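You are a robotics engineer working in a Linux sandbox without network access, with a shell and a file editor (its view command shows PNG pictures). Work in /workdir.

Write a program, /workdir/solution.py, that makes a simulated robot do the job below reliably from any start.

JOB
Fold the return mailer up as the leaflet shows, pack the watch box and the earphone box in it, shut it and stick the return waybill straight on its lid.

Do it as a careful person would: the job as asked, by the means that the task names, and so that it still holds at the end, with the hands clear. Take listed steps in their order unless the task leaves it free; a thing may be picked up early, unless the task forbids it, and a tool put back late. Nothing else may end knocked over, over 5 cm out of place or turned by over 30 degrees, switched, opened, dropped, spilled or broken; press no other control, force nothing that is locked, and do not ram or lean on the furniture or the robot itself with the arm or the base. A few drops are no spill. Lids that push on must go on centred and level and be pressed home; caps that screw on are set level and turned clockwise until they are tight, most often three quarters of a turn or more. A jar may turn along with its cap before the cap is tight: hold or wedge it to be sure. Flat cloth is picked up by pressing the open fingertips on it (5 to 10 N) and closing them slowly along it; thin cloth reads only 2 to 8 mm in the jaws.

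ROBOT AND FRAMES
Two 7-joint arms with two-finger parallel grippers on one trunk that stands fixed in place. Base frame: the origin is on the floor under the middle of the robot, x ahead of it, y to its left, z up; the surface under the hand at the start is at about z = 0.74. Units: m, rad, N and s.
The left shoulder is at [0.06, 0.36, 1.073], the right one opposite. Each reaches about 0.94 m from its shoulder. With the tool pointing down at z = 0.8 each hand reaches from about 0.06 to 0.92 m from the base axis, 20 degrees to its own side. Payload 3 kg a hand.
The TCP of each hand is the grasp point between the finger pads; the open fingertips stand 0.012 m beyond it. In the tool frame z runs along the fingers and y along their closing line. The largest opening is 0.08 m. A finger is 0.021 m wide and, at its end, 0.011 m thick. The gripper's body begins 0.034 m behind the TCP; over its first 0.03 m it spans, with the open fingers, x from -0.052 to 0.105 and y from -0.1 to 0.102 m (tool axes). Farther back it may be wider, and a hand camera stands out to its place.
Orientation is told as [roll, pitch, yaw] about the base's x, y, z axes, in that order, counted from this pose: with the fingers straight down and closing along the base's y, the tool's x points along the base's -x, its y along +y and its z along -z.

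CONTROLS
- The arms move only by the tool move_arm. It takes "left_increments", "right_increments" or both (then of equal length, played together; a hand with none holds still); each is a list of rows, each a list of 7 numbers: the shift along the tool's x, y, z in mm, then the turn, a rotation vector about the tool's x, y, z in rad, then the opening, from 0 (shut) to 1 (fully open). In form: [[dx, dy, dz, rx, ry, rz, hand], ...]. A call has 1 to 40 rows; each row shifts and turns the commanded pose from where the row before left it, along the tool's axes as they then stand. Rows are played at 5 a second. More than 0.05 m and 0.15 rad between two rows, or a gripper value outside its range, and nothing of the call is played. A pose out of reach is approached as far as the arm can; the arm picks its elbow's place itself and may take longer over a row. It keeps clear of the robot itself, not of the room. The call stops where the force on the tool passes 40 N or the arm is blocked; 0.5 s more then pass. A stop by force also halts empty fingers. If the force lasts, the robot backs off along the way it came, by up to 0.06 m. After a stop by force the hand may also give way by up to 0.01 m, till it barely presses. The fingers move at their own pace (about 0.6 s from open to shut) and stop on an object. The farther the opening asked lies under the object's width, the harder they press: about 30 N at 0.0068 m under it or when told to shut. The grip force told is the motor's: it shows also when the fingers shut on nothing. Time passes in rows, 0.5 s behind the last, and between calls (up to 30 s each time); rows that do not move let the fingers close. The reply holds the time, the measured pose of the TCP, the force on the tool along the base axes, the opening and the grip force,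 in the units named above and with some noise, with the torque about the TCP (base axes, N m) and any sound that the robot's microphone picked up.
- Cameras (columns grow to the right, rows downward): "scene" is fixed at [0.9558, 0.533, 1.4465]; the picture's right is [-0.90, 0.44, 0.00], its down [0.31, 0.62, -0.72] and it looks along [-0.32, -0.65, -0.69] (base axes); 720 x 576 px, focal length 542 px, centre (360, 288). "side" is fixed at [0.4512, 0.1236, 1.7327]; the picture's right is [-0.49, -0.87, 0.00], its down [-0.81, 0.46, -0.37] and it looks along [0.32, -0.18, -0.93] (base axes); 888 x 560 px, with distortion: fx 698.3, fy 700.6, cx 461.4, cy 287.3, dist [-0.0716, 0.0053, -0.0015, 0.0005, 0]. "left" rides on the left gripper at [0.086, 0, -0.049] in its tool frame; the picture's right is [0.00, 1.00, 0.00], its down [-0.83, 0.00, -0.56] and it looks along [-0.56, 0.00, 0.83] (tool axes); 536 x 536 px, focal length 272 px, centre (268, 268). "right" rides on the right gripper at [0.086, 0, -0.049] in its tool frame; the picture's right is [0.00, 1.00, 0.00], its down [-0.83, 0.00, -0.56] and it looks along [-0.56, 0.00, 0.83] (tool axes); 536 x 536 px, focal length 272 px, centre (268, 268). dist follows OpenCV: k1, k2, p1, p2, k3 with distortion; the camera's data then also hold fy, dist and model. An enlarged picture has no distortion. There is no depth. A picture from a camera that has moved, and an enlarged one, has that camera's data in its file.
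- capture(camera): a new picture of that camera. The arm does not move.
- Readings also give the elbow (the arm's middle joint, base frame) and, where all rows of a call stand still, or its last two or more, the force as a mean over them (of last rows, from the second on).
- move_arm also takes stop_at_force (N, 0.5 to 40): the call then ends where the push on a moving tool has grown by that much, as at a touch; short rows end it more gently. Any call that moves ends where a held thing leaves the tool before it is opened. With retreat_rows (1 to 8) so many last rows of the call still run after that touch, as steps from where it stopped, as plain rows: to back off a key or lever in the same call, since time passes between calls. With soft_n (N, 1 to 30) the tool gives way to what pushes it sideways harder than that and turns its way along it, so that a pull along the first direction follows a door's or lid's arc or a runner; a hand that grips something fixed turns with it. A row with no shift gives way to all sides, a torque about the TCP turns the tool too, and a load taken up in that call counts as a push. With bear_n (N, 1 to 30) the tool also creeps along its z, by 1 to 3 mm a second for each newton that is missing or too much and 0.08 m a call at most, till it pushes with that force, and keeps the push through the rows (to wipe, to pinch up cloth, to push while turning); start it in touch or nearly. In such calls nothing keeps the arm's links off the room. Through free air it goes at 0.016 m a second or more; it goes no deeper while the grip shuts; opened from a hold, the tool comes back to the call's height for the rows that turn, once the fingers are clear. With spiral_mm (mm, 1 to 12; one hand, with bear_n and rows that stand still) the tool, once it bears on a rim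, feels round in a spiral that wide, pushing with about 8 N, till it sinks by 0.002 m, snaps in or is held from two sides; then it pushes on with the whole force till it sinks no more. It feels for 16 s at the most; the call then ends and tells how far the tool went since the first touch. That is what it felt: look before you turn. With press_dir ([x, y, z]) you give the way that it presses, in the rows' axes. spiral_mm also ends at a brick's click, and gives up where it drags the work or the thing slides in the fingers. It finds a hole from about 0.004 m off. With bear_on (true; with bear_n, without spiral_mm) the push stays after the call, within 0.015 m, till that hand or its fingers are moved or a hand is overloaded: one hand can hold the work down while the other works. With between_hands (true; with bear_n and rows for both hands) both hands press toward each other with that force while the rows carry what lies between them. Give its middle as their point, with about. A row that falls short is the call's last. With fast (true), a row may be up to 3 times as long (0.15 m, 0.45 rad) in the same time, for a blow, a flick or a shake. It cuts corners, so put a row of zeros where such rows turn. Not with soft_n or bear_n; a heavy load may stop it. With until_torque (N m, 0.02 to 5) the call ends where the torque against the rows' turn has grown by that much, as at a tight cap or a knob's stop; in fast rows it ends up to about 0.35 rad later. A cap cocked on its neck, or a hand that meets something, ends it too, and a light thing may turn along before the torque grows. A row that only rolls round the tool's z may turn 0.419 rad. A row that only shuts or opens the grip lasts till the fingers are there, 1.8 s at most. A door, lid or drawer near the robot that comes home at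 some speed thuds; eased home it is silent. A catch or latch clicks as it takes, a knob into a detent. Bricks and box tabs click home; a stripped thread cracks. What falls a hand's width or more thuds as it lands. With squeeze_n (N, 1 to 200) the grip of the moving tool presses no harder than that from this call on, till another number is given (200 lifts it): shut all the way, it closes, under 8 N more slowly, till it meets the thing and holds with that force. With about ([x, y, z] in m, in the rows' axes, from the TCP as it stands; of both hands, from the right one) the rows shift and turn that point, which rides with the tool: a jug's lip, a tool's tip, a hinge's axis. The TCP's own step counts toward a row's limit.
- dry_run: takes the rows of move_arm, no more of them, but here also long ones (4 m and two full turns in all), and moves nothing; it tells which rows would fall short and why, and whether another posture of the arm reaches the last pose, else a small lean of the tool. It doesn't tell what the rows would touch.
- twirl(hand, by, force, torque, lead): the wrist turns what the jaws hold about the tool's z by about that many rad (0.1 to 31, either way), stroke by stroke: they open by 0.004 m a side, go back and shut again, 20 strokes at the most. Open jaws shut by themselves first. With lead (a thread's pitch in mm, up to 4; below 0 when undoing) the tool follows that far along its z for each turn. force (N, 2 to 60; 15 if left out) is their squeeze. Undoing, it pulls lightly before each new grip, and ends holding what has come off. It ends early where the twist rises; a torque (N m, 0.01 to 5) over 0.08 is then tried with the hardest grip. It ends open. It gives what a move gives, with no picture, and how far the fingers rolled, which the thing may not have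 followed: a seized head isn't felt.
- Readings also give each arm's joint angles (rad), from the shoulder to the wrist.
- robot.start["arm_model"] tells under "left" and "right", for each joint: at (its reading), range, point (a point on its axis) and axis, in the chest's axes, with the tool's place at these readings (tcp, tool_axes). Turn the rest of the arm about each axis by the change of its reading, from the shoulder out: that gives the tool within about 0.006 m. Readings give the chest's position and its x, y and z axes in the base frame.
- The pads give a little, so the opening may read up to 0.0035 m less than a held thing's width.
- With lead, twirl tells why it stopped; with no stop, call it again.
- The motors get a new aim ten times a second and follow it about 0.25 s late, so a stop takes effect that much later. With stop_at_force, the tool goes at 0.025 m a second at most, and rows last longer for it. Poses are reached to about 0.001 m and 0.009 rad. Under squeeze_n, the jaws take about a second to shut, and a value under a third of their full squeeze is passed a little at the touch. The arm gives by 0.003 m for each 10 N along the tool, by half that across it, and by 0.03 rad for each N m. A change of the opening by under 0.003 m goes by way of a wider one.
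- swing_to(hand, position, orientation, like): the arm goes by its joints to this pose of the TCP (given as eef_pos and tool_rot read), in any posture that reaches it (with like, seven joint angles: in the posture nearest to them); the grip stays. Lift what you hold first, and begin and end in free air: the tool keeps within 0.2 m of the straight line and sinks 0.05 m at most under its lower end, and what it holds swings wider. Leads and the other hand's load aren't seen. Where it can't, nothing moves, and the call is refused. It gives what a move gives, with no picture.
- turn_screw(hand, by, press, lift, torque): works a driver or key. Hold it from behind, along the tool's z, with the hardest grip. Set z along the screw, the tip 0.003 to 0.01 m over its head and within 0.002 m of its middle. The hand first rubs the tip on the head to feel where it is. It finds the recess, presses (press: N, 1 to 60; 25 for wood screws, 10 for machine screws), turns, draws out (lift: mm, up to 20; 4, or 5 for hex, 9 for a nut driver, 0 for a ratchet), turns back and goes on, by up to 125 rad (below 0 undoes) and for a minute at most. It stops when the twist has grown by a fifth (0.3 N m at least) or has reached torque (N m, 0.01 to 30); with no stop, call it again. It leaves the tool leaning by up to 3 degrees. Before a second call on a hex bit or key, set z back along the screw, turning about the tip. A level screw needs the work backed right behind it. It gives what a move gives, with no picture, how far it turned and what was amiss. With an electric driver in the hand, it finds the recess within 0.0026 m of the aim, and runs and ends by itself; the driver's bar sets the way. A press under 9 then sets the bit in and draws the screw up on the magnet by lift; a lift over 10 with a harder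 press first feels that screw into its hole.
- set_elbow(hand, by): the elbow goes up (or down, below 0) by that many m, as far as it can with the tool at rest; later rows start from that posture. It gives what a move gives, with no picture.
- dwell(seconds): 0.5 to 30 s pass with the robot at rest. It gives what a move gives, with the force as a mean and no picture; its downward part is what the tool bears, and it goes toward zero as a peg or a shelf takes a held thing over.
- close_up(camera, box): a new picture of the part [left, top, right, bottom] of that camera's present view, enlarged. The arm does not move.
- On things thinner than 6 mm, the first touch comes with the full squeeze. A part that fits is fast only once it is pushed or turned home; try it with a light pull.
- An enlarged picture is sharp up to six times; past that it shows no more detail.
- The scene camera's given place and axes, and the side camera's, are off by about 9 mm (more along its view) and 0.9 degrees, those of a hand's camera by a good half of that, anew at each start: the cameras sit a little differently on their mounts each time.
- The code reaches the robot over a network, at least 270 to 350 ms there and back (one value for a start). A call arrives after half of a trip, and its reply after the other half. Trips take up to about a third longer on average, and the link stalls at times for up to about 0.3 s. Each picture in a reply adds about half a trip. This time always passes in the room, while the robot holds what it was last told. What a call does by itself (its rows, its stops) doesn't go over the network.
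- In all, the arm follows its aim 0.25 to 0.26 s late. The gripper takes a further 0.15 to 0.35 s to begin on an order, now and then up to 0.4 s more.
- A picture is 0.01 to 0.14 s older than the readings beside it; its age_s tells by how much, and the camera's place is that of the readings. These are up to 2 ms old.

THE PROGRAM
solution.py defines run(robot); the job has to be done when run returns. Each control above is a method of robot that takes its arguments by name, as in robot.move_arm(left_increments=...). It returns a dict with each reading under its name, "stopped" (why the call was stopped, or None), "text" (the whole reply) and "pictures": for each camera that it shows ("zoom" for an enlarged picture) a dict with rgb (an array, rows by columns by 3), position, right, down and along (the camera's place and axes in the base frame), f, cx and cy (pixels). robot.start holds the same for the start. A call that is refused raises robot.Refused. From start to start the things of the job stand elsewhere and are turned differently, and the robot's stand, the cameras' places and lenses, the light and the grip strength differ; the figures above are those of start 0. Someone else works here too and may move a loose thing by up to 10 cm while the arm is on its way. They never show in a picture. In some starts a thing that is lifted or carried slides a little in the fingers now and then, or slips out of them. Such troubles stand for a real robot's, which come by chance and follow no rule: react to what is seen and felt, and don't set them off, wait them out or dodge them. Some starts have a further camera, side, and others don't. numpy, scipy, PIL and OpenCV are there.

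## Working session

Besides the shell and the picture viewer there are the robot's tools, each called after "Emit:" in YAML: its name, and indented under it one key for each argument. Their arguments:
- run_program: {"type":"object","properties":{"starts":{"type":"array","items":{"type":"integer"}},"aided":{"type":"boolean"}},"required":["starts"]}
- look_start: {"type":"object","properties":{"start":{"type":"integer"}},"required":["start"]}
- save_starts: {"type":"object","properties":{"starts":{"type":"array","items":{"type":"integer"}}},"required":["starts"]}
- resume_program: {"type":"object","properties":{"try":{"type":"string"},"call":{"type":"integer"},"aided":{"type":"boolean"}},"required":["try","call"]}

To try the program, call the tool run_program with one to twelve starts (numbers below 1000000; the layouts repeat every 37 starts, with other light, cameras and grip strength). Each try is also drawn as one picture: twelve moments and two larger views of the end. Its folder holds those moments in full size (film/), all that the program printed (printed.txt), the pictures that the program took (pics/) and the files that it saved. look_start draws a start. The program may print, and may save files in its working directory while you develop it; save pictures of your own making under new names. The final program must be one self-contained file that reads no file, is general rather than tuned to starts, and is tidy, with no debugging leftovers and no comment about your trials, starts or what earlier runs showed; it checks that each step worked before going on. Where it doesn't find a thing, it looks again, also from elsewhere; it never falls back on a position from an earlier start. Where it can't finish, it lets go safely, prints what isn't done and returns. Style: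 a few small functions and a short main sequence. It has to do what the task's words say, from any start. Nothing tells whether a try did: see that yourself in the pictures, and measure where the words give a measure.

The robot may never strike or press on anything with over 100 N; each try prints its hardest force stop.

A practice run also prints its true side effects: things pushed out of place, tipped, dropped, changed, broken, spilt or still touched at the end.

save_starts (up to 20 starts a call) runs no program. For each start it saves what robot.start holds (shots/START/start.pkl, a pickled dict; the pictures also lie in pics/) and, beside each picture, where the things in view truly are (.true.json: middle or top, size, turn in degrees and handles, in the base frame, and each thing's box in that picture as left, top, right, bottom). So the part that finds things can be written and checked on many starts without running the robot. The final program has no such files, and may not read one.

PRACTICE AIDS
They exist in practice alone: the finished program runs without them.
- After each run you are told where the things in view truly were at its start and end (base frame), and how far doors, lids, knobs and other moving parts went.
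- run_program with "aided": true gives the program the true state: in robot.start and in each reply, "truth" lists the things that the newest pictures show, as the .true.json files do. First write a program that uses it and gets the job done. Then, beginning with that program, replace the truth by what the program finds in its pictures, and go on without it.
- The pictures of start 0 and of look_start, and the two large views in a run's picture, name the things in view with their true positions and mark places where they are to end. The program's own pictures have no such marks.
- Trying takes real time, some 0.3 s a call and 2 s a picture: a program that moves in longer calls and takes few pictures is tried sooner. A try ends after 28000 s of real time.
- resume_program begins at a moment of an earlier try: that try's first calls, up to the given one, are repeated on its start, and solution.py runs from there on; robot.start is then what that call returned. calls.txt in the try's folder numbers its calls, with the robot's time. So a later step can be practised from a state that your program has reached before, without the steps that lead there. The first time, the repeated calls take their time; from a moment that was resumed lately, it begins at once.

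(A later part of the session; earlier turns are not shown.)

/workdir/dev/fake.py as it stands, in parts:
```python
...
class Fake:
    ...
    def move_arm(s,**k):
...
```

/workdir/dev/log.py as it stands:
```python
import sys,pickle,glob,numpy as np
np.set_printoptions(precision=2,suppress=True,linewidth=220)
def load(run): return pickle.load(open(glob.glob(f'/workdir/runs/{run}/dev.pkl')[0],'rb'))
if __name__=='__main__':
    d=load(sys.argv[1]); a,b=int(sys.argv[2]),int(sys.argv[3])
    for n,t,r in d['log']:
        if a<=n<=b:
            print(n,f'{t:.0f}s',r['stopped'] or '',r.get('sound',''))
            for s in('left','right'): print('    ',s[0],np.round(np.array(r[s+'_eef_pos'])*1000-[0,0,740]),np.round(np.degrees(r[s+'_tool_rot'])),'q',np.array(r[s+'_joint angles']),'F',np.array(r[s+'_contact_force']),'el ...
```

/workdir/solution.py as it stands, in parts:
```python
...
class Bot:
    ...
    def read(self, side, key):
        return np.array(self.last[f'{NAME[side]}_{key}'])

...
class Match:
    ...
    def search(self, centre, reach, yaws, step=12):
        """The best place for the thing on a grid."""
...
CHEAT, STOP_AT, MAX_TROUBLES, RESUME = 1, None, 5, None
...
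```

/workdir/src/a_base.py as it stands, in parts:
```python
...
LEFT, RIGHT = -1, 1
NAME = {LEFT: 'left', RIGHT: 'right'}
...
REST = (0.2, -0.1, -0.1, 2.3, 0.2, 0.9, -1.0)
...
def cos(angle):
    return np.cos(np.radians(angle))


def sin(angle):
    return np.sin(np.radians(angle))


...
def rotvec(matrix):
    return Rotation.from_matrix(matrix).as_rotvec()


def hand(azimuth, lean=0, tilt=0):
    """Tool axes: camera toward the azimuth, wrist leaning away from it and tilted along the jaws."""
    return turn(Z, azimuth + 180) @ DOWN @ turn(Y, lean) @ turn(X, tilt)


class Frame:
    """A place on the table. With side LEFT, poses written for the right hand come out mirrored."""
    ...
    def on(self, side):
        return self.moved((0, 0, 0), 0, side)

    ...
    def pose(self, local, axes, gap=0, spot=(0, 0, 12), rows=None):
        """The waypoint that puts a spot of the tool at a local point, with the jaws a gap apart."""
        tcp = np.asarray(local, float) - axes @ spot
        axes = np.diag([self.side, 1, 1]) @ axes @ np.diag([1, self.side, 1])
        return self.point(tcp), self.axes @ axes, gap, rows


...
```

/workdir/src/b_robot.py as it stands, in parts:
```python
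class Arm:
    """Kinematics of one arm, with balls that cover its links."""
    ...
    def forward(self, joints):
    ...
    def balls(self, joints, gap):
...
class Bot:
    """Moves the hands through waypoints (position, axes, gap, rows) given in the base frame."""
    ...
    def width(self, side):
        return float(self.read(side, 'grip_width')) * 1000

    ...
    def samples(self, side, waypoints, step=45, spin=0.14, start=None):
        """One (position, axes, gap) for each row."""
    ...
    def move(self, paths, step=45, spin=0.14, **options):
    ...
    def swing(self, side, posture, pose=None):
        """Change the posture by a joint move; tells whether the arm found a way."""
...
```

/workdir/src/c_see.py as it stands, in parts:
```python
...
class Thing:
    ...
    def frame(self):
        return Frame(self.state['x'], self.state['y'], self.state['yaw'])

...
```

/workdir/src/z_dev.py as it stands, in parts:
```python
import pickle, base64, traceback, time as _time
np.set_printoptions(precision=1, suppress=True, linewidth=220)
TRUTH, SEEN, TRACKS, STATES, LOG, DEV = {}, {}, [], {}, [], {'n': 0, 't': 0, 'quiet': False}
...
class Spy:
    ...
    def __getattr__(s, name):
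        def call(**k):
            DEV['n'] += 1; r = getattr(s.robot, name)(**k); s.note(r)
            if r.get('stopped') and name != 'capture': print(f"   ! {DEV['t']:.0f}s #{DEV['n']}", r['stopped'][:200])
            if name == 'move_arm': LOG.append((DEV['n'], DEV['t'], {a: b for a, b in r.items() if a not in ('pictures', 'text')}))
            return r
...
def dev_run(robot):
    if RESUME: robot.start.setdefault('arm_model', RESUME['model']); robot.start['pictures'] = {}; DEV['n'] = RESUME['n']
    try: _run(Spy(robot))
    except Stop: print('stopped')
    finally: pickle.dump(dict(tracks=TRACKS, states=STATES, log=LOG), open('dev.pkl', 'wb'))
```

```bash
cd /workdir && cp -r src bak/src_056 && python3 - <<'E'
import re
p='src/z_dev.py'; s=open(p).read()
s=s.replace("import pickle, base64, traceback, time as _time\n","""import pickle, base64, traceback, builtins, time as _time
_OUT = []
def print(*a):
    line = ' '.join(map(str, a)); _OUT.append(line)
    if line.startswith(('TROUBLE', 'Not done', 'FAILED', 'stopped', 'SUM')): builtins.print(line[:150])
""")
s=s.replace("""            if name == 'move_arm': LOG.append((DEV['n'], DEV['t'], {a: b for a, b in r.items() if a not in ('pictures', 'text')}))""",
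"""            if name != 'capture':
                extra = [l for l in r['text'].split('\\n') if l.strip() and not re.match(r'(time|left_|right_|chest|stopped|truth)', l)]
                LOG.append((DEV['n'], DEV['t'], {**{a: b for a, b in r.items() if a not in ('pictures', 'text')}, 'call': name, 'args': k, 'extra': extra}))
                for l in extra:
                    if re.search('short|click|thud|crack', l) and not r.get('stopped'): print(f"   > {DEV['t']:.0f}s #{DEV['n']}", l[:260])""")
s=s.replace("""    finally: pickle.dump(dict(tracks=TRACKS, states=STATES, log=LOG), open('dev.pkl', 'wb'))""",
"""    finally: pickle.dump(dict(tracks=TRACKS, states=STATES, log=LOG), open('dev.pkl', 'wb')); open('dev.txt', 'w').write('\\n'.join(_OUT) + '\\n')""")
open(p,'w').write(s)
p='mk'; s=open(p).read()
s=s.replace("open(W+'solution.py','w')","if 'probe' in o: s+=open(o['probe']).read()\nopen(W+'solution.py','w')")
open(p,'w').write(s)
E
python3 dev/log.py 056_start2 60 76; python3 dev/log.py 056_start9 105 118;  python3 dev/log.py 056_start9 140 146
```

```text
67 184s  
     l [392.  75.  56.] [ 0. 30.  1.] q [0.33 0.44 0.28 2.28 0.23 0.89 0.44] F [1.  0.3 0.2] elbow [0.25 0.27 1.33]
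     r [221. -48.  95.] [  -0.   30. -179.] q [ 1.56  0.01 -0.42  2.82 -1.43  0.47 -0.66] F [ 0.2  0.1 -0.8] elbow [ 0.09 -0.28  1.39]
73 193s  
     l [393.  75.  21.] [ 0. 30.  1.] q [0.33 0.53 0.27 2.26 0.22 0.82 0.43] F [-0.2  0.1  0.5] elbow [0.27 0.27 1.31]
     r [222. -47.  -8.] [  -0.   30. -179.] q [ 1.52  0.45 -0.34  2.61 -1.83  0.35 -0.13] F [ 1.1 -0.6 -0.2] elbow [ 0.1  -0.16  1.32]
74 196s  
     l [433.  77.  90.] [ 0. 30.  1.] q [0.3  0.42 0.26 2.17 0.2  1.02 0.43] F [ 0.3 -0.2 -0.2] elbow [0.24 0.28 1.33]
     r [222. -47.  -8.] [  -0.   30. -179.] q [ 1.52  0.45 -0.35  2.61 -1.83  0.35 -0.13] F [0.5 0.3 0.6] elbow [ 0.1  -0.15  1.32]
75 199s  
     l [433.  77.  90.] [ 0. 30.  1.] q [0.3  0.42 0.26 2.17 0.2  1.02 0.43] F [ 0.6 -0.4  0.3] elbow [0.24 0.28 1.33]
     r [182. -48.  60.] [  -0.   30. -179.] q [ 1.61  0.14 -0.34  2.79 -1.48  0.45 -0.45] F [ 0.9  0.1 -1.2] elbow [ 0.08 -0.24  1.38]
76 204s  
     l [521. 335. 280.] [  0. -12. -90.] q [ 0.19 -0.19 -0.2   2.43  0.22  0.91 -1.71] F [-0.2 -0.4 -0.1] elbow [0.08 0.37 1.4 ]
     r [ 520. -304.  269.] [  0. -12.  90.] q [ 1.36 -0.57 -1.26  2.43 -0.43  0.92 -1.16] F [-0.4  0.5 -0.6] elbow [ 0.1  -0.52  1.35]
106 319s  
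     l [566. 200. 270.] [  0. -12. -90.] q [-0.42 -0.    0.68  2.25  0.27  0.85 -1.49] F [ 0.8 -0.5  0.9] elbow [0.14 0.34 1.39]
     r [ 437. -199.   52.] [-15.  -6.  89.] q [-1.25 -0.86  2.    2.62  1.86  0.62 -2.36] F [0.7 0.7 0.2] elbow [ 0.05 -0.09  1.25]
107 322s  
     l [566. 200. 270.] [  0. -12. -90.] q [-0.42 -0.    0.68  2.25  0.27  0.85 -1.49] F [ 0.1  0.9 -1.3] elbow [0.14 0.34 1.39]
     r [ 463. -192.   52.] [-1. -6. 90.] q [-1.42 -0.85  1.97  2.48  1.47  0.83 -2.18] F [-0.2  0.2 -0.3] elbow [ 0.1  -0.09  1.26]
112 333s  
     l [627. 113.  98.] [-5. 35. 14.] q [-0.02  0.84  0.41  1.49  0.09  1.33  0.57] F [-0.9 -0.6 -0.1] elbow [0.35 0.34 1.23]
     r [ 463. -192.   52.] [-1. -6. 90.] q [-1.42 -0.85  1.97  2.48  1.47  0.83 -2.18] F [0.8 0.7 0.5] elbow [ 0.1  -0.1   1.26]
114 345s  
     l [482. 129. 113.] [ 7. 50. 74.] q [0.03 0.36 0.23 2.31 1.   0.99 0.7 ] F [ 0.8  1.  -1.5] elbow [0.24 0.34 1.34]
     r [ 463. -192.   52.] [-1. -6. 90.] q [-1.42 -0.85  1.97  2.48  1.47  0.83 -2.18] F [0.2 0.4 0.5] elbow [ 0.09 -0.09  1.26]
115 349s  
     l [437.  69. 100.] [ -0. -10.  -1.] q [ 0.6   0.22  0.03  2.55 -0.45  0.25  1.04] F [-0.7 -0.2 -1.5] elbow [0.18 0.27 1.36]
     r [ 463. -192.   52.] [-1. -6. 90.] q [-1.42 -0.85  1.97  2.48  1.47  0.83 -2.18] F [-0.6  0.8  0.2] elbow [ 0.09 -0.09  1.26]
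118 355s  
     l [436.  69. 130.] [  0. -10.  -1.] q [-0.05  0.18  0.66  2.54 -0.6   0.37  1.13] F [-0.2  0.4 -0.1] elbow [0.18 0.32 1.38]
     r [ 463. -192.   52.] [-1. -6. 90.] q [-1.42 -0.85  1.97  2.48  1.47  0.83 -2.18] F [ 0.5 -1.1  0.3] elbow [ 0.09 -0.09  1.26]
141 410s  
     l [628. 113.  96.] [-5. 35. 14.] q [0.18 0.81 0.15 1.47 0.28 1.36 0.46] F [0.  0.  0.1] elbow [0.34 0.29 1.23]
     r [ 452. -193.   52.] [-13.  -6.  91.] q [-1.43 -0.7   2.1   2.56  1.72  0.5  -2.39] F [ 0.3  0.3 -0.5] elbow [ 0.1  -0.12  1.29]
142 419s  
     l [484. 127. 112.] [ 7. 50. 74.] q [-0.03  0.37  0.29  2.3   0.99  0.97  0.7 ] F [-0.4  0.7  0.4] elbow [0.24 0.35 1.34]
     r [ 452. -193.   52.] [-13.  -6.  91.] q [-1.43 -0.7   2.1   2.56  1.72  0.5  -2.39] F [0.  0.2 0.4] elbow [ 0.1  -0.12  1.29]
143 423s  
     l [437.  70.  99.] [  0. -10.  -1.] q [ 0.55  0.22  0.07  2.54 -0.46  0.26  1.04] F [-0.3 -0.6  1. ] elbow [0.19 0.28 1.37]
     r [ 452. -193.   52.] [-13.  -6.  91.] q [-1.43 -0.7   2.1   2.56  1.72  0.5  -2.39] F [-0.3  0.1 -0.5] elbow [ 0.1  -0.12  1.29]
146 432s  
     l [501.  13.  50.] [ -0. -10.  -1.] q [ 0.12  0.59  0.49  2.18 -0.95  0.43  1.37] F [1.  0.5 0.4] elbow [0.29 0.29 1.29]
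     r [ 452. -193.   52.] [-13.  -6.  91.] q [-1.43 -0.7   2.1   2.56  1.72  0.5  -2.39] F [-1.2 -0.6 -0.3] elbow [ 0.1  -0.12  1.29]
```

```bash
cd /workdir && cat > dev/p1.py <<'E'

def rows_of(bot, side, path):
    out=[]; position, axes = bot.aim[side]
    for to,to_axes,gap in bot.samples(side,path):
        out.append(np.r_[(to-position)@axes, rotvec(axes.T@to_axes), np.clip(gap/80,0,1)].round(7).tolist()); position,axes=to,to_axes
    return out
def run(robot):
    robot.start.setdefault('arm_model', RESUME['model'])
    bot=Bot(robot); side=RIGHT; frame=Frame(376,16,-89)
    def finger(point, rows=None):
        return frame.on(side).pose(point, hand(90, 30), 0, (10, 0, 12), rows)
    path=[finger((60, -140, 90)), finger((60, -140, 30)), finger((60, -140, -22), 4)]
    r=robot.dry_run(right_increments=rows_of(bot,side,path)); builtins.print(r['text'])
    r=robot.move_arm(right_increments=rows_of(bot,side,path)); builtins.print(r['text'])
    for h in (hand(-90,0),):
      for lean in (40,50,60,70):
        bot.aim[side]=bot.pose(side)
        r=robot.dry_run(right_increments=rows_of(bot,side,[(bot.aim[side][0], frame.axes@hand(90,lean),0,None)])); builtins.print(lean, r['text'][:600])
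E
./mk resume=056_start2:10 probe=dev/p1.py
```

```text
resume at raising the front wall
```

Emit:
resume_program:
  try: "056_start2"
  call: 72

```text
start 2: the program ran to its end; ended at 190 s after 6 calls; force stops 0; side effects: none; picture: runs/057_start2/film.png
truly, at the start (base frame, m): return mailer middle [0.473, 0.023, 0.741], turned -97.0 degrees; watch box middle [0.385, 0.329, 0.749], turned 9.0 degrees; return mailer inside top [0.477, 0.023, 0.743], turned -97.0 degrees; earphone box middle [0.608, 0.309, 0.749], turned -155.0 degrees; return waybill middle [0.398, -0.351, 0.815], turned -68.0 degrees; return mailer left inner wall middle [0.497, 0.226, 0.741], turned to 0.0 degrees (shut 90.0, open 0.0); return mailer left wall top middle [0.493, 0.192, 0.741], turned to 0.0 degrees (shut 90.0, open 0.0); return mailer left outer wall middle [0.489, 0.157, 0.741], turned to 0.0 degrees (shut 90.0, open 0.0); return mailer left back ear middle [0.579, 0.139, 0.741], turned to 0.0 degrees (shut 90.0, open 0.0); return mailer right lid wing middle [0.643, -0.114, 0.741], turned to 0.0 degrees (shut 90.0, open 0.0); return mailer left front ear middle [0.397, 0.16, 0.741], turned to -0.0 degrees (shut 90.0, open 0.0); return mailer right back ear middle [0.549, -0.114, 0.741], turned to 0.0 degrees (shut 90.0, open 0.0); return mailer lid middle [0.656, 0.001, 0.741], turned to -0.0 degrees (shut 90.0, open 0.0); return mailer back wall middle [0.565, 0.012, 0.741], turned to -0.0 degrees (shut 90.0, open 0.0); return mailer left lid wing middle [0.671, 0.116, 0.741], turned to 0.0 degrees (shut 90.0, open 0.0); return mailer tuck flap middle [0.743, -0.009, 0.741], turned to -0.0 degrees (shut 90.0, open 0.0)
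truly, at the end (base frame, m): return mailer middle [0.377, 0.016, 0.742], turned -89.0 degrees; watch box middle [0.385, 0.329, 0.749], turned 9.0 degrees; return mailer inside top [0.381, 0.016, 0.743], turned -89.0 degrees; earphone box middle [0.608, 0.309, 0.749], turned -155.0 degrees; return waybill middle [0.398, -0.351, 0.815], turned -68.0 degrees; return mailer front wall middle [0.285, 0.014, 0.742], turned to -0.0 degrees (shut 90.0, open 0.0); return mailer right front ear middle [0.287, -0.113, 0.742], turned to 0.0 degrees (shut 90.0, open 0.0); return mailer left outer wall middle [0.375, 0.151, 0.742], turned to 0.0 degrees (shut 90.0, open 0.0); return mailer back wall middle [0.47, 0.017, 0.742], turned to -0.0 degrees (shut 90.0, open 0.0); return mailer left back ear middle [0.467, 0.144, 0.742], turned to 0.0 degrees (shut 90.0, open 0.0); return mailer left wall top middle [0.375, 0.185, 0.742], turned to 0.1 degrees (shut 90.0, open 0.0); return mailer left front ear middle [0.284, 0.142, 0.742], turned to 0.0 degrees (shut 90.0, open 0.0); return mailer left inner wall middle [0.374, 0.22, 0.742], turned to -0.0 degrees (shut 90.0, open 0.0); return mailer right outer wall middle [0.379, -0.119, 0.742], turned to -0.0 degrees (shut 90.0, open 0.0); return mailer left lid wing middle [0.561, 0.134, 0.742], turned to 0.0 degrees (shut 90.0, open 0.0); return mailer lid middle [0.562, 0.018, 0.742], turned to 0.0 degrees (shut 90.0, open 0.0)
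truly, parts that move: return mailer left inner wall turns from 90 (shut) to 0 (open) degrees: 0 at the start, 0 to 0 on the way, -0 at the end; return mailer left wall top turns from 90 (shut) to 0 (open) degrees: 0 at the start, 0 to 0.1 on the way, 0.1 at the end; return mailer left outer wall turns from 90 (shut) to 0 (open) degrees: 0 at the start, 0 to 0 on the way, 0 at the end; return mailer left back ear turns from 90 (shut) to 0 (open) degrees: 0 at the start, 0 to 0 on the way, 0 at the end; return mailer right lid wing turns from 90 (shut) to 0 (open) degrees: 0 at the start, 0 to 0 on the way, 0 at the end; return mailer left front ear turns from 90 (shut) to 0 (open) degrees: -0 at the start, -0 to -0 on the way, 0 at the end; return mailer right back ear turns from 90 (shut) to 0 (open) degrees: 0 at the start, 0 to 0 on the way, 0 at the end; return mailer lid turns from 90 (shut) to 0 (open) degrees: -0 at the start, -0 to -0 on the way, 0 at the end
right hand would fall short: row 7 (row 7: the arm would meet the robot's body; short by 0.008 m and 0.0 rad; no clear posture reaches the last pose from here; it does with the tool turned by [-0.157, 0.175, -0.087] rad about the base axes)
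time: 188.9
left_eef_pos: [0.3916, 0.0754, 0.7963]
left_tool_rot: [0.005, 0.522, 0.019]
left_contact_force: [0.0, 0.1, -0.5]
left_torque: [-0.01, -0.03, 0.02]
left_grip_width: 0.0798
left_gripper_force: 0.1
left_joint angles: [0.33, 0.433, 0.276, 2.286, 0.23, 0.885, 0.436]
left_elbow: [0.2445, 0.2695, 1.3309]
right_eef_pos: [0.2224, -0.0468, 0.7316]
right_tool_rot: [0.003, 0.525, -3.122]
right_contact_force: [1.1, -0.2, 0.2]
right_torque: [-0.03, 0.01, 0.01]
right_grip_width: 0.0
right_gripper_force: 17.4
right_joint angles: [1.51, 0.452, -0.337, 2.606, -1.822, 0.354, -0.138]
right_elbow: [0.1012, -0.1528, 1.3249]
right hand out of reach, approached as far as the arm can: row 7 (row 7: the arm would meet the robot's body; short by 0.007 m and 0.0 rad)
right joints allow a turn about the tool's z of: [0.0, 0.0]
chest position: [-0.0, -0.0001, 1.0731]
chest axes: [[1.0, 0.0, 0.0], [0.0, 1.0, 0.0], [0.0, 0.0, 1.0]]
40 right hand would fall short: row 1, 2 (row 1: the arm would meet the robot's body; short by 0.0 m and 0.087 rad; no clear posture reaches the last pose from here; it does with the tool turned by [0.0, 0.262, 0.0] rad about the base axes)
50 right hand would fall short: row 1, 2, 3 (row 1: the arm would meet the robot's body; short by 0.0 m and 0.122 rad; no clear posture reaches the last pose from here; it does with the tool turned by [-0.017, 0.524, 0.0] rad about the base axes)
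60 right hand would fall short: row 1, 2, 3, 4 (row 1: the arm would meet the robot's body; short by 0.0 m and 0.122 rad; no clear posture reaches the last pose from here; it does with the tool turned by [-0.017, 0.524, 0.0] rad about the base axes)
70 right hand would fall short: row 1, 2, 3, 4, 5 (row 1: the arm would meet the robot's body; short by 0.0 m and 0.14 rad; no clear posture reaches the last pose from here)
```

View /workdir/runs/057_start2/film.png

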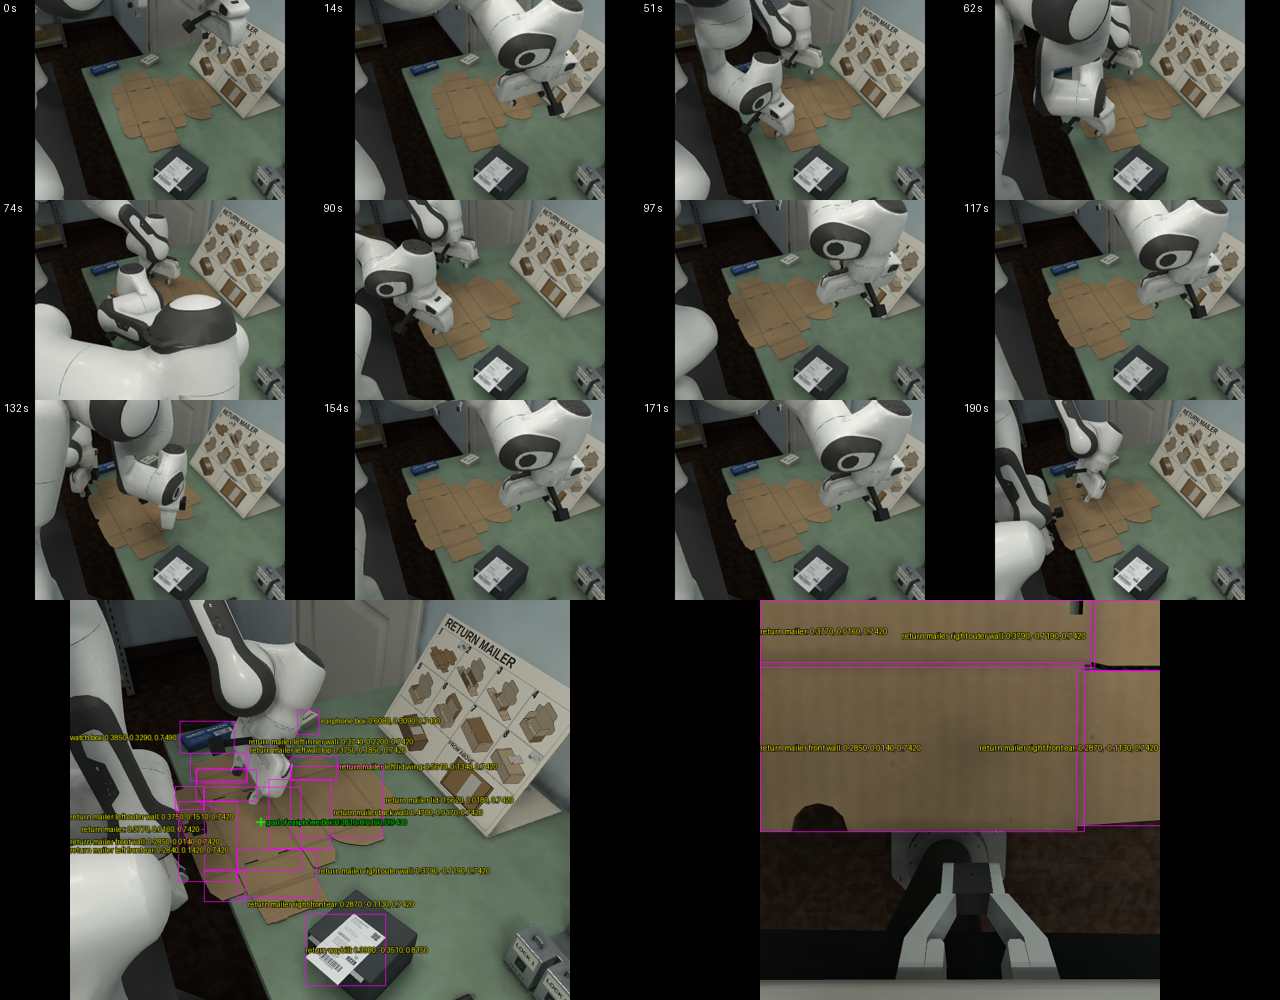

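```bash
cd /workdir && cat > dev/p1.py <<'E'

def rows_of(bot, side, path, long=False):
    out=[]; position, axes = bot.aim[side]
    for to,to_axes,gap,*_ in (path if long else bot.samples(side,path)):
        out.append(np.r_[(to-position)@axes, rotvec(axes.T@to_axes), np.clip(gap/80,0,1)].round(7).tolist()); position,axes=to,to_axes
    return out
def run(robot):
    robot.start.setdefault('arm_model', RESUME['model']); P=builtins.print
    bot=Bot(robot); side=RIGHT
    bot.move({LEFT:[(np.array([500,400,1050.]),hand(0),80,None)], RIGHT:[(np.array([400,-200,950.]),None,80,None)]})
    bot.swing(RIGHT, REST, (np.array([450,-250,1000.]),hand(180)))
    for z in (650,750,850,950,1000,1050,1100,1200):
        line=[]
        for y in (60,0,-80,-160):
            r=robot.dry_run(right_increments=rows_of(bot,side,[(np.array([380,y,z]),hand(180),80),(np.array([50,y,z]),hand(180),80)],True))
            m=re.search(r'row (\d+): (.*?); short by ([\d.]+) m and ([\d.]+)',r['text']); line.append((m[1],m[2][-16:],round(50+float(m[3])*1000),m[4]) if m else r['text'][:50])
        P(z,line)
    arm=bot.arm[RIGHT]; P(arm.limits.T.round(2).tolist())
    for q7 in np.arange(-2.8,2.9,0.4):
        q=np.array([0.1,0.2,0,2.0,0,0.8,q7]); tcp,tool,*_=arm.forward(q); bot.swing(RIGHT,q,(tcp,tool))
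        path=[]
        for q6 in np.arange(0.75,-0.2,-0.1):
            q[5]=q6; tcp,tool,*_=arm.forward(q); path.append((tcp,tool,80,None))
        bot.last=r=robot.move_arm(right_increments=rows_of(bot,side,path))
        m=re.search(r'row (\d+): (.*?); short by ([\d.]+) m and ([\d.]+)',r['text']); P(round(q7,1), np.round(r['right_joint angles'],2).tolist(), m and m.groups())
        bot.aim[RIGHT]=bot.pose(RIGHT)
E
./mk resume=056_start2:10 probe=dev/p1.py
```

```text
resume at raising the front wall
```

Emit:
resume_program:
  try: "056_start2"
  call: 72

```text
start 2: the program crashed; ended at 186 s after 0 calls; force stops 0; side effects: none; picture: runs/058_start2/film.png
truly, at the start (base frame, m): return mailer middle [0.473, 0.023, 0.741], turned -97.0 degrees; watch box middle [0.385, 0.329, 0.749], turned 9.0 degrees; return mailer inside top [0.477, 0.023, 0.743], turned -97.0 degrees; earphone box middle [0.608, 0.309, 0.749], turned -155.0 degrees; return waybill middle [0.398, -0.351, 0.815], turned -68.0 degrees; return mailer left inner wall middle [0.497, 0.226, 0.741], turned to 0.0 degrees (shut 90.0, open 0.0); return mailer left wall top middle [0.493, 0.192, 0.741], turned to 0.0 degrees (shut 90.0, open 0.0); return mailer left outer wall middle [0.489, 0.157, 0.741], turned to 0.0 degrees (shut 90.0, open 0.0); return mailer left back ear middle [0.579, 0.139, 0.741], turned to 0.0 degrees (shut 90.0, open 0.0); return mailer right lid wing middle [0.643, -0.114, 0.741], turned to 0.0 degrees (shut 90.0, open 0.0); return mailer left front ear middle [0.397, 0.16, 0.741], turned to -0.0 degrees (shut 90.0, open 0.0); return mailer right back ear middle [0.549, -0.114, 0.741], turned to 0.0 degrees (shut 90.0, open 0.0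); return mailer lid middle [0.656, 0.001, 0.741], turned to -0.0 degrees (shut 90.0, open 0.0); return mailer back wall middle [0.565, 0.012, 0.741], turned to -0.0 degrees (shut 90.0, open 0.0); return mailer left lid wing middle [0.671, 0.116, 0.741], turned to 0.0 degrees (shut 90.0, open 0.0); return mailer tuck flap middle [0.743, -0.009, 0.741], turned to -0.0 degrees (shut 90.0, open 0.0)
truly, at the end (base frame, m): return mailer middle [0.377, 0.016, 0.742], turned -89.0 degrees; watch box middle [0.385, 0.329, 0.749], turned 9.0 degrees; return mailer inside top [0.381, 0.016, 0.743], turned -89.0 degrees; earphone box middle [0.608, 0.309, 0.749], turned -155.0 degrees; return waybill middle [0.398, -0.351, 0.815], turned -68.0 degrees; return mailer left outer wall middle [0.375, 0.151, 0.742], turned to 0.0 degrees (shut 90.0, open 0.0); return mailer back wall middle [0.47, 0.017, 0.742], turned to -0.0 degrees (shut 90.0, open 0.0); return mailer left back ear middle [0.467, 0.144, 0.742], turned to 0.0 degrees (shut 90.0, open 0.0); return mailer left wall top middle [0.375, 0.185, 0.742], turned to 0.1 degrees (shut 90.0, open 0.0); return mailer front wall middle [0.285, 0.014, 0.742], turned to -0.0 degrees (shut 90.0, open 0.0); return mailer right front ear middle [0.287, -0.113, 0.742], turned to 0.0 degrees (shut 90.0, open 0.0); return mailer left front ear middle [0.284, 0.142, 0.742], turned to 0.0 degrees (shut 90.0, open 0.0); return mailer left inner wall middle [0.374, 0.22, 0.742], turned to -0.0 degrees (shut 90.0, open 0.0); return mailer left lid wing middle [0.561, 0.134, 0.742], turned to 0.0 degrees (shut 90.0, open 0.0); return mailer lid middle [0.562, 0.018, 0.742], turned to 0.0 degrees (shut 90.0, open 0.0); return mailer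 right outer wall middle [0.379, -0.119, 0.742], turned to -0.0 degrees (shut 90.0, open 0.0)
truly, parts that move: return mailer left inner wall turns from 90 (shut) to 0 (open) degrees: 0 at the start, 0 to 0 on the way, -0 at the end; return mailer left wall top turns from 90 (shut) to 0 (open) degrees: 0 at the start, 0 to 0.1 on the way, 0.1 at the end; return mailer left outer wall turns from 90 (shut) to 0 (open) degrees: 0 at the start, 0 to 0 on the way, 0 at the end; return mailer left back ear turns from 90 (shut) to 0 (open) degrees: 0 at the start, 0 to 0 on the way, 0 at the end; return mailer right lid wing turns from 90 (shut) to 0 (open) degrees: 0 at the start, 0 to 0 on the way, 0 at the end; return mailer left front ear turns from 90 (shut) to 0 (open) degrees: -0 at the start, -0 to -0 on the way, 0 at the end; return mailer right back ear turns from 90 (shut) to 0 (open) degrees: 0 at the start, 0 to 0 on the way, 0 at the end; return mailer lid turns from 90 (shut) to 0 (open) degrees: -0 at the start, -0 to -0 on the way, 0 at the end
Traceback (most recent call last):
  File "solution.py", line 1333, in run
    bot.move({LEFT:[(np.array([500,400,1050.]),hand(0),80,None)], RIGHT:[(np.array([400,-200,950.]),None,80,None)]})
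    ~~~~~~~~^^^^^^^^^^^^^^^^^^^^^^^^^^^^^^^^^^^^^^^^^^^^^^^^^^^^^^^^^^^^^^^^^^^^^^^^^^^^^^^^^^^^^^^^^^^^^^^^^^^^^^^^
  File "solution.py", line 242, in move
    raise Trouble('the arms cannot make this move')
<run_path>.Trouble: the arms cannot make this move
```

```bash
cd /workdir && python3 - <<'E'
p='dev/p1.py'; s=open(p).read()
s=s.replace("""    bot.move({LEFT:[(np.array([500,400,1050.]),hand(0),80,None)], RIGHT:[(np.array([400,-200,950.]),None,80,None)]})
""","""    bot.move({RIGHT:[(np.array([330,-200,950.]),None,80,None)]})
    bot.move({LEFT:[(np.array([400,75,950.]),None,80,None),(np.array([500,450,1000.]),None,80,None)]})
""")
open(p,'w').write(s)
E
./mk resume=056_start2:10 probe=dev/p1.py
```

```text
resume at raising the front wall
```

Emit:
resume_program:
  try: "056_start2"
  call: 72

```text
start 2: the program crashed; ended at 186 s after 0 calls; force stops 0; side effects: none; picture: runs/059_start2/film.png
truly, at the start (base frame, m): return mailer middle [0.473, 0.023, 0.741], turned -97.0 degrees; watch box middle [0.385, 0.329, 0.749], turned 9.0 degrees; return mailer inside top [0.477, 0.023, 0.743], turned -97.0 degrees; earphone box middle [0.608, 0.309, 0.749], turned -155.0 degrees; return waybill middle [0.398, -0.351, 0.815], turned -68.0 degrees; return mailer left inner wall middle [0.497, 0.226, 0.741], turned to 0.0 degrees (shut 90.0, open 0.0); return mailer left wall top middle [0.493, 0.192, 0.741], turned to 0.0 degrees (shut 90.0, open 0.0); return mailer left outer wall middle [0.489, 0.157, 0.741], turned to 0.0 degrees (shut 90.0, open 0.0); return mailer left back ear middle [0.579, 0.139, 0.741], turned to 0.0 degrees (shut 90.0, open 0.0); return mailer right lid wing middle [0.643, -0.114, 0.741], turned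 to 0.0 degrees (shut 90.0, open 0.0); return mailer left front ear middle [0.397, 0.16, 0.741], turned to -0.0 degrees (shut 90.0, open 0.0); return mailer right back ear middle [0.549, -0.114, 0.741], turned to 0.0 degrees (shut 90.0, open 0.0); return mailer lid middle [0.656, 0.001, 0.741], turned to -0.0 degrees (shut 90.0, open 0.0); return mailer back wall middle [0.565, 0.012, 0.741], turned to -0.0 degrees (shut 90.0, open 0.0); return mailer left lid wing middle [0.671, 0.116, 0.741], turned to 0.0 degrees (shut 90.0, open 0.0); return mailer tuck flap middle [0.743, -0.009, 0.741], turned to -0.0 degrees (shut 90.0, open 0.0)
truly, at the end (base frame, m): return mailer middle [0.377, 0.016, 0.742], turned -89.0 degrees; watch box middle [0.385, 0.329, 0.749], turned 9.0 degrees; return mailer inside top [0.381, 0.016, 0.743], turned -89.0 degrees; earphone box middle [0.608, 0.309, 0.749], turned -155.0 degrees; return waybill middle [0.398, -0.351, 0.815], turned -68.0 degrees; return mailer left outer wall middle [0.375, 0.151, 0.742], turned to 0.0 degrees (shut 90.0, open 0.0); return mailer back wall middle [0.47, 0.017, 0.742], turned to -0.0 degrees (shut 90.0, open 0.0); return mailer left back ear middle [0.467, 0.144, 0.742], turned to 0.0 degrees (shut 90.0, open 0.0); return mailer left wall top middle [0.375, 0.185, 0.742], turned to 0.1 degrees (shut 90.0, open 0.0); return mailer front wall middle [0.285, 0.014, 0.742], turned to -0.0 degrees (shut 90.0, open 0.0); return mailer right front ear middle [0.287, -0.113, 0.742], turned to 0.0 degrees (shut 90.0, open 0.0); return mailer left front ear middle [0.284, 0.142, 0.742], turned to 0.0 degrees (shut 90.0, open 0.0); return mailer left inner wall middle [0.374, 0.22, 0.742], turned to -0.0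 degrees (shut 90.0, open 0.0); return mailer left lid wing middle [0.561, 0.134, 0.742], turned to 0.0 degrees (shut 90.0, open 0.0); return mailer lid middle [0.562, 0.018, 0.742], turned to 0.0 degrees (shut 90.0, open 0.0); return mailer right outer wall middle [0.379, -0.119, 0.742], turned to -0.0 degrees (shut 90.0, open 0.0)
truly, parts that move: return mailer left inner wall turns from 90 (shut) to 0 (open) degrees: 0 at the start, 0 to 0 on the way, -0 at the end; return mailer left wall top turns from 90 (shut) to 0 (open) degrees: 0 at the start, 0 to 0.1 on the way, 0.1 at the end; return mailer left outer wall turns from 90 (shut) to 0 (open) degrees: 0 at the start, 0 to 0 on the way, 0 at the end; return mailer left back ear turns from 90 (shut) to 0 (open) degrees: 0 at the start, 0 to 0 on the way, 0 at the end; return mailer right lid wing turns from 90 (shut) to 0 (open) degrees: 0 at the start, 0 to 0 on the way, 0 at the end; return mailer left front ear turns from 90 (shut) to 0 (open) degrees: -0 at the start, -0 to -0 on the way, 0 at the end; return mailer right back ear turns from 90 (shut) to 0 (open) degrees: 0 at the start, 0 to 0 on the way, 0 at the end; return mailer lid turns from 90 (shut) to 0 (open) degrees: -0 at the start, -0 to -0 on the way, 0 at the end
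Traceback (most recent call last):
  File "solution.py", line 1333, in run
    bot.move({RIGHT:[(np.array([330,-200,950.]),None,80,None)]})
    ~~~~~~~~^^^^^^^^^^^^^^^^^^^^^^^^^^^^^^^^^^^^^^^^^^^^^^^^^^^^
  File "solution.py", line 242, in move
    raise Trouble('the arms cannot make this move')
<run_path>.Trouble: the arms cannot make this move
```

```bash
cd /workdir && python3 - <<'E'
p='dev/p1.py'; s=open(p).read()
s=s.replace("""    bot=Bot(robot); side=RIGHT
""","""    bot=Bot(robot); side=RIGHT; bot.rehearse=lambda plan:(0,1,99)
""").replace("""    bot.move({RIGHT:[(np.array([330,-200,950.]),None,80,None)]})
    bot.move({LEFT:[(np.array([400,75,950.]),None,80,None),(np.array([500,450,1000.]),None,80,None)]})
""","""    with suppress(Trouble): bot.move({LEFT:[(np.array([400,75,950.]),None,80,None),(np.array([500,450,1000.]),None,80,None)]})
    with suppress(Trouble): bot.move({RIGHT:[(np.array([380,-200,950.]),None,80,None)]})
""")
open(p,'w').write(s)
E
./mk resume=056_start2:10 probe=dev/p1.py
```

```text
resume at raising the front wall
```

Emit:
resume_program:
  try: "056_start2"
  call: 72

```text
start 2: the program ran to its end; ended at 289 s after 65 calls; force stops 0; side effects: none; picture: runs/060_start2/film.png
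truly, at the start (base frame, m): return mailer middle [0.473, 0.023, 0.741], turned -97.0 degrees; watch box middle [0.385, 0.329, 0.749], turned 9.0 degrees; return mailer inside top [0.477, 0.023, 0.743], turned -97.0 degrees; earphone box middle [0.608, 0.309, 0.749], turned -155.0 degrees; return waybill middle [0.398, -0.351, 0.815], turned -68.0 degrees; return mailer left inner wall middle [0.497, 0.226, 0.741], turned to 0.0 degrees (shut 90.0, open 0.0); return mailer left wall top middle [0.493, 0.192, 0.741], turned to 0.0 degrees (shut 90.0, open 0.0); return mailer left outer wall middle [0.489, 0.157, 0.741], turned to 0.0 degrees (shut 90.0, open 0.0); return mailer left back ear middle [0.579, 0.139, 0.741], turned to 0.0 degrees (shut 90.0, open 0.0); return mailer right lid wing middle [0.643, -0.114, 0.741], turned to 0.0 degrees (shut 90.0, open 0.0); return mailer left front ear middle [0.397, 0.16, 0.741], turned to -0.0 degrees (shut 90.0, open 0.0); return mailer right back ear middle [0.549, -0.114, 0.741], turned to 0.0 degrees (shut 90.0, open 0.0); return mailer lid middle [0.656, 0.001, 0.741], turned to -0.0 degrees (shut 90.0, open 0.0); return mailer back wall middle [0.565, 0.012, 0.741], turned to -0.0 degrees (shut 90.0, open 0.0); return mailer left lid wing middle [0.671, 0.116, 0.741], turned to 0.0 degrees (shut 90.0, open 0.0); return mailer tuck flap middle [0.743, -0.009, 0.741], turned to -0.0 degrees (shut 90.0, open 0.0)
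truly, at the end (base frame, m): return mailer middle [0.377, 0.016, 0.742], turned -89.0 degrees; watch box middle [0.385, 0.329, 0.749], turned 9.0 degrees; return mailer inside top [0.381, 0.016, 0.743], turned -89.0 degrees; earphone box middle [0.608, 0.309, 0.749], turned -155.0 degrees; return waybill middle [0.398, -0.351, 0.815], turned -68.0 degrees; return mailer left inner wall middle [0.374, 0.22, 0.742], turned to -0.0 degrees (shut 90.0, open 0.0); return mailer left wall top middle [0.375, 0.185, 0.742], turned to 0.1 degrees (shut 90.0, open 0.0); return mailer left back ear middle [0.467, 0.144, 0.742], turned to 0.0 degrees (shut 90.0, open 0.0); return mailer left lid wing middle [0.561, 0.134, 0.742], turned to 0.0 degrees (shut 90.0, open 0.0); return mailer left outer wall middle [0.375, 0.151, 0.742], turned to 0.0 degrees (shut 90.0, open 0.0)
truly, parts that move: return mailer left inner wall turns from 90 (shut) to 0 (open) degrees: 0 at the start, 0 to 0 on the way, -0 at the end; return mailer left wall top turns from 90 (shut) to 0 (open) degrees: 0 at the start, 0 to 0.1 on the way, 0.1 at the end; return mailer left outer wall turns from 90 (shut) to 0 (open) degrees: 0 at the start, 0 to 0 on the way, 0 at the end; return mailer left back ear turns from 90 (shut) to 0 (open) degrees: 0 at the start, 0 to 0 on the way, 0 at the end; return mailer right lid wing turns from 90 (shut) to 0 (open) degrees: 0 at the start, 0 to 0 on the way, 0 at the end; return mailer left front ear turns from 90 (shut) to 0 (open) degrees: -0 at the start, -0 to -0 on the way, 0 at the end; return mailer right back ear turns from 90 (shut) to 0 (open) degrees: 0 at the start, 0 to 0 on the way, 0 at the end; return mailer lid turns from 90 (shut) to 0 (open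) degrees: -0 at the start, -0 to -0 on the way, 0 at the end
650 [('2', "the robot's body", 274, '0.0'), ('2', "the robot's body", 274, '0.0'), ('2', "the robot's body", 274, '0.0'), ('2', "the robot's body", 274, '0.0')]
750 [('2', "the robot's body", 175, '0.0'), ('2', "the robot's body", 175, '0.0'), ('2', "the robot's body", 175, '0.0'), ('2', "the robot's body", 175, '0.0')]
850 ['every row is in reach', 'every row is in reach', 'every row is in reach', ('2', 'at the shoulder)', 225, '0.0')]
950 ['every row is in reach', 'every row is in reach', 'every row is in reach', ('2', 'at the shoulder)', 192, '0.0')]
1000 ['every row is in reach', 'every row is in reach', 'every row is in reach', ('2', 'at the shoulder)', 118, '0.0')]
1050 ['every row is in reach', 'every row is in reach', 'every row is in reach', 'every row is in reach']
1100 ['every row is in reach', 'every row is in reach', 'every row is in reach', 'every row is in reach']
1200 ['every row is in reach', 'every row is in reach', 'every row is in reach', 'every row is in reach']
[[-2.86, -1.73, -2.86, 0.1, -2.86, -0.58, -3.65], [2.86, 1.73, 2.86, 3.04, 2.86, 3.12, 2.08]]
-2.8 [0.12, 0.2, -0.02, 2.0, -0.04, -0.14, -2.76] None
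-2.4 [0.08, 0.2, 0.02, 2.0, -0.0, -0.15, -2.4] None
-2.0 [0.09, 0.2, 0.0, 2.0, -0.01, -0.14, -2.0] None
-1.6 [0.12, 0.2, -0.01, 2.0, 0.04, -0.15, -1.64] None
-1.2 [0.1, 0.2, 0.01, 2.0, 0.03, -0.15, -1.22] None
-0.8 [0.13, 0.2, -0.03, 2.0, -0.01, -0.15, -0.78] None
-0.4 [0.1, 0.2, -0.0, 2.0, 0.0, -0.15, -0.4] None
-0.0 [0.08, 0.2, 0.03, 2.0, 0.03, -0.16, -0.03] None
0.4 [0.09, 0.2, 0.02, 2.0, 0.04, -0.16, 0.35] None
0.8 [0.11, 0.2, -0.0, 2.0, 0.05, -0.15, 0.76] None
1.2 [0.13, 0.2, -0.02, 1.99, 0.05, -0.15, 1.15] None
1.6 [0.1, 0.2, 0.02, 2.0, 0.12, -0.15, 1.49] None
2.0 [0.15, 0.2, -0.03, 1.99, 0.14, -0.14, 1.87] None
2.4 [0.86, 0.3, -0.7, 1.82, 1.36, 0.02, 1.25] None
2.8 [1.31, 1.36, -1.81, 1.88, 2.09, 0.94, 1.87] None
```

```bash
cd /workdir && cat > dev/p1.py <<'E'

def rows_of(bot, side, path, long=False):
    out=[]; position, axes = bot.aim[side]
    for to,to_axes,gap,*_ in (path if long else bot.samples(side,path)):
        out.append(np.r_[(to-position)@axes, rotvec(axes.T@to_axes), np.clip(gap/80,0,1)].round(7).tolist()); position,axes=to,to_axes
    return out
def run(robot):
    robot.start.setdefault('arm_model', RESUME['model']); P=builtins.print
    bot=Bot(robot); bot.rehearse=lambda plan:(0,1,99); OUT=[]
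    with suppress(Trouble): bot.move({LEFT:[(np.array([400,75,950.]),None,80,None),(np.array([500,400,1000.]),None,80,None)]})
    with suppress(Trouble): bot.move({RIGHT:[(np.array([380,-200,950.]),None,80,None)]})
    def raw(side,path,tag):
        bot.last=r=robot.move_arm(**{NAME[side]+'_increments':rows_of(bot,side,path)[:40]})
        m=[l for l in r['text'].split('\n') if 'short' in l]; bot.aim={s:bot.pose(s) for s in NAME}
        q={s:bot.read(s,'joint angles') for s in NAME}; B=[bot.arm[s].balls(q[s],bot.width(s)) for s in NAME]; D=cdist(B[0][:,:3],B[1][:,:3])-B[0][:,3:]-B[1][:,3]
        OUT.append((q,{s:bot.width(s) for s in NAME},m,r['stopped']))
        if tag: P(tag, round(D.min()), *np.unravel_index(D.argmin(),D.shape), m and m[0][-150:], r['stopped'])
    def put(side,q,up=0):
        q=np.array(q); t,a,*_=bot.arm[side].forward(q); ok=bot.swing(side,q,(t+up*Z,a))
        if not ok: P('no swing')
    put(RIGHT,[-1.43,-0.7,2.1,2.56,1.72,0.5,-2.39],120); bot.move({RIGHT:[(bot.aim[RIGHT][0]-120*Z,None,0,None)]})
    put(LEFT,[0.55,0.22,0.07,2.54,-0.46,0.26,1.04])
    P(bot.read(RIGHT,'joint angles'),bot.read(LEFT,'joint angles'))
    frame=Frame(526,-112,-90,LEFT)
    def around(angle, reach, off):
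        return np.array([100 + reach * cos(angle) + off * sin(angle), 61.5 - reach * sin(angle) + off * cos(angle), 0])
    def front(angle, out=0):
        return frame.pose(around(angle, 42, 11) * [1, -1, 1] + (out, 0, 38), hand(-90, -10), 80, (0, 45, 12))
    raw(LEFT,[front(a) for a in range(-25,146,10)],'ear')
    raw(LEFT,[(np.array([520,350,1000.]),hand(-90),80,None)],'')
    raw(RIGHT,[(np.array([480,-120,900.]),None,0,None)],'')
    rng=np.random.default_rng(0)
    for i in range(10):
        bot.swing(RIGHT,REST,(np.array([480,-100,930.]),hand(rng.choice([-90,-90,0,90,180]),rng.uniform(-10,20),rng.uniform(-15,15))))
        for j in range(5):
            a=hand(rng.uniform(-180,20),rng.uniform(-25,45),rng.uniform(-20,20)); p=np.array([480+rng.uniform(-120,160),280,930+rng.uniform(-20,60)])
            if not bot.swing(LEFT,REST,(p,a)): continue
            raw(LEFT,[(p-380*Y,a,80,19)],''); raw(LEFT,[(p,a,80,None)],'')
    pickle.dump(OUT,open('col.pkl','wb'))
E
./mk resume=056_start2:10 probe=dev/p1.py
```

```text
resume at raising the front wall
```

Emit:
resume_program:
  try: "056_start2"
  call: 72

```text
start 2: the program ran to its end; ended at 786 s after 166 calls; force stops 15, the hardest at 60 N; side effects: none; picture: runs/061_start2/film.png
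truly, at the start (base frame, m): return mailer middle [0.473, 0.023, 0.741], turned -97.0 degrees; watch box middle [0.385, 0.329, 0.749], turned 9.0 degrees; return mailer inside top [0.477, 0.023, 0.743], turned -97.0 degrees; earphone box middle [0.608, 0.309, 0.749], turned -155.0 degrees; return waybill middle [0.398, -0.351, 0.815], turned -68.0 degrees; return mailer left inner wall middle [0.497, 0.226, 0.741], turned to 0.0 degrees (shut 90.0, open 0.0); return mailer left wall top middle [0.493, 0.192, 0.741], turned to 0.0 degrees (shut 90.0, open 0.0); return mailer left outer wall middle [0.489, 0.157, 0.741], turned to 0.0 degrees (shut 90.0, open 0.0); return mailer left back ear middle [0.579, 0.139, 0.741], turned to 0.0 degrees (shut 90.0, open 0.0); return mailer right lid wing middle [0.643, -0.114, 0.741], turned to 0.0 degrees (shut 90.0, open 0.0); return mailer left front ear middle [0.397, 0.16, 0.741], turned to -0.0 degrees (shut 90.0, open 0.0); return mailer right back ear middle [0.549, -0.114, 0.741], turned to 0.0 degrees (shut 90.0, open 0.0); return mailer lid middle [0.656, 0.001, 0.741], turned to -0.0 degrees (shut 90.0, open 0.0); return mailer back wall middle [0.565, 0.012, 0.741], turned to -0.0 degrees (shut 90.0, open 0.0); return mailer left lid wing middle [0.671, 0.116, 0.741], turned to 0.0 degrees (shut 90.0, open 0.0); return mailer tuck flap middle [0.743, -0.009, 0.741], turned to -0.0 degrees (shut 90.0, open 0.0)
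truly, at the end (base frame, m): return mailer middle [0.377, 0.016, 0.742], turned -89.0 degrees; watch box middle [0.385, 0.329, 0.749], turned 9.0 degrees; return mailer inside top [0.381, 0.016, 0.743], turned -89.0 degrees; earphone box middle [0.608, 0.309, 0.749], turned -155.0 degrees; return waybill middle [0.398, -0.351, 0.815], turned -68.0 degrees; return mailer right back ear middle [0.471, -0.111, 0.742], turned to 0.0 degrees (shut 90.0, open 0.0); return mailer right lid wing middle [0.564, -0.097, 0.742], turned to 0.0 degrees (shut 90.0, open 0.0); return mailer right wall top middle [0.38, -0.154, 0.741], turned to -0.0 degrees (shut 90.0, open 0.0); return mailer right outer wall middle [0.379, -0.119, 0.742], turned to -0.0 degrees (shut 90.0, open 0.0); return mailer right inner wall middle [0.38, -0.189, 0.742], turned to 0.0 degrees (shut 90.0, open 0.0); return mailer back wall middle [0.47, 0.017, 0.742], turned to -0.0 degrees (shut 90.0, open 0.0); label feeder middle [0.427, -0.339, 0.777], turned -68.0 degrees; return mailer lid middle [0.562, 0.018, 0.742], turned to 0.0 degrees (shut 90.0, open 0.0); return mailer right front ear middle [0.287, -0.113, 0.742], turned to 0.0 degrees (shut 90.0, open 0.0); return mailer left lid wing middle [0.561, 0.134, 0.742], turned to 0.0 degrees (shut 90.0, open 0.0); return mailer left back ear middle [0.467, 0.144, 0.742], turned to 0.0 degrees (shut 90.0, open 0.0)
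truly, parts that move: return mailer left inner wall turns from 90 (shut) to 0 (open) degrees: 0 at the start, 0 to 0 on the way, -0 at the end; return mailer left wall top turns from 90 (shut) to 0 (open) degrees: 0 at the start, 0 to 0.1 on the way, 0.1 at the end; return mailer left outer wall turns from 90 (shut) to 0 (open) degrees: 0 at the start, 0 to 0 on the way, 0 at the end; return mailer left back ear turns from 90 (shut) to 0 (open) degrees: 0 at the start, 0 to 0 on the way, 0 at the end; return mailer right lid wing turns from 90 (shut) to 0 (open) degrees: 0 at the start, 0 to 0 on the way, 0 at the end; return mailer left front ear turns from 90 (shut) to 0 (open) degrees: -0 at the start, -0 to -0 on the way, 0 at the end; return mailer right back ear turns from 90 (shut) to 0 (open) degrees: 0 at the start, 0 to 0 on the way, 0 at the end; return mailer lid turns from 90 (shut) to 0 (open) degrees: -0 at the start, -0 to -0 on the way, 0 at the end
[-1.5 -0.6  2.2  2.6  1.7  0.4 -2.4] [ 0.5  0.2  0.1  2.5 -0.5  0.3  1.1]
ear 30 19 36 left hand out of reach, approached as far as the arm can: row 18 (row 18: the arm would meet the other arm; short by 0.004 m and 0.0 rad) None
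```

```bash
cd /workdir && cat dev/lab.py | head -30; cat > /tmp/c.py <<'E'
import sys; sys.path.insert(0,'/workdir/dev')
from lab import *
import log as LG
from scipy.spatial.distance import cdist
O=pickle.load(open('/workdir/runs/061_start2/col.pkl','rb'))
st=LG.load('056_start2')['states'][10]
start={'arm_model':st['model'],'chest axes':np.eye(3),'chest position':[0,0,1.073]}
A={s:S.Arm(start,s) for s in S.NAME}
names=['hand']*9+['hand2']*7+['f125','f160','f200','f245','plug','plug','cam','br','br']+['fing']*3+['ft']+['fing']*3+['ft']+['w0','w1']+['l5_%d'%i for i in range(7)]+['l6','elbow','l3']
for q,w,m,stp in O:
    if not m and not stp: continue
    B=[A[s].balls(q[s],w[s]) for s in S.NAME]; D=cdist(B[0][:,:3],B[1][:,:3])-B[0][:,3:]-B[1][:,3]
    o=np.argsort(D.ravel())[:1]
    print(round(D.min()),[(names[i],names[j]) for i,j in zip(*np.unravel_index(o,D.shape))], m and re.search(r'\(row.*',m[0])[0][:70], (stp or '')[:70])
E
sed -i '1a import re' /tmp/c.py; python3 /tmp/c.py
```

```text
import sys; sys.path.insert(0,'/workdir/dev')
from fake import *
from solution import *
import glob
def truth(n):
    T={}
    for f in glob.glob(f'/workdir/shots/{n}/pics/*.true.json'):
        for t in json.load(open(f))['things']: T[t['name']]=t
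    return T
if __name__=='__main__':
  zs=set()
  for n in range(37):
    T=truth(n); zs.add((T['return mailer']['centre'][2],T.get('return waybill',{'centre':[0,0,0]})['centre'][2]))
  print(zs); print(truth(17)['return waybill'])
  for n in (17,0,1,7,9,14,16,20,21,27,34,31):
    t=truth(n)['return waybill']; F=Frame(t['centre'][0]*1000,t['centre'][1]*1000,t['yaw']); out=[]
    for e in (35,45,55,65):
      for az in (0,180):
        R=Fake(n,False); b=S.Bot(R); A=hand(az,0,(90-e)*(1 if az==0 else -1))
        w=F.pose((0,-37,75),A,30)
        assert (F.axes.T@w[1])[1,2]>0
        try:
            park(b,RIGHT); b.go({RIGHT:[raised(w,40),w,raised(w,100)]},150); ease=b.rehearse({RIGHT:b.samples(RIGHT,[w,raised(w,100)])})[1]; out.append(f'{ease:.1f}')
        except Trouble: out.append(' - ')
    print(n,F.origin.round(),F.yaw,out)
```

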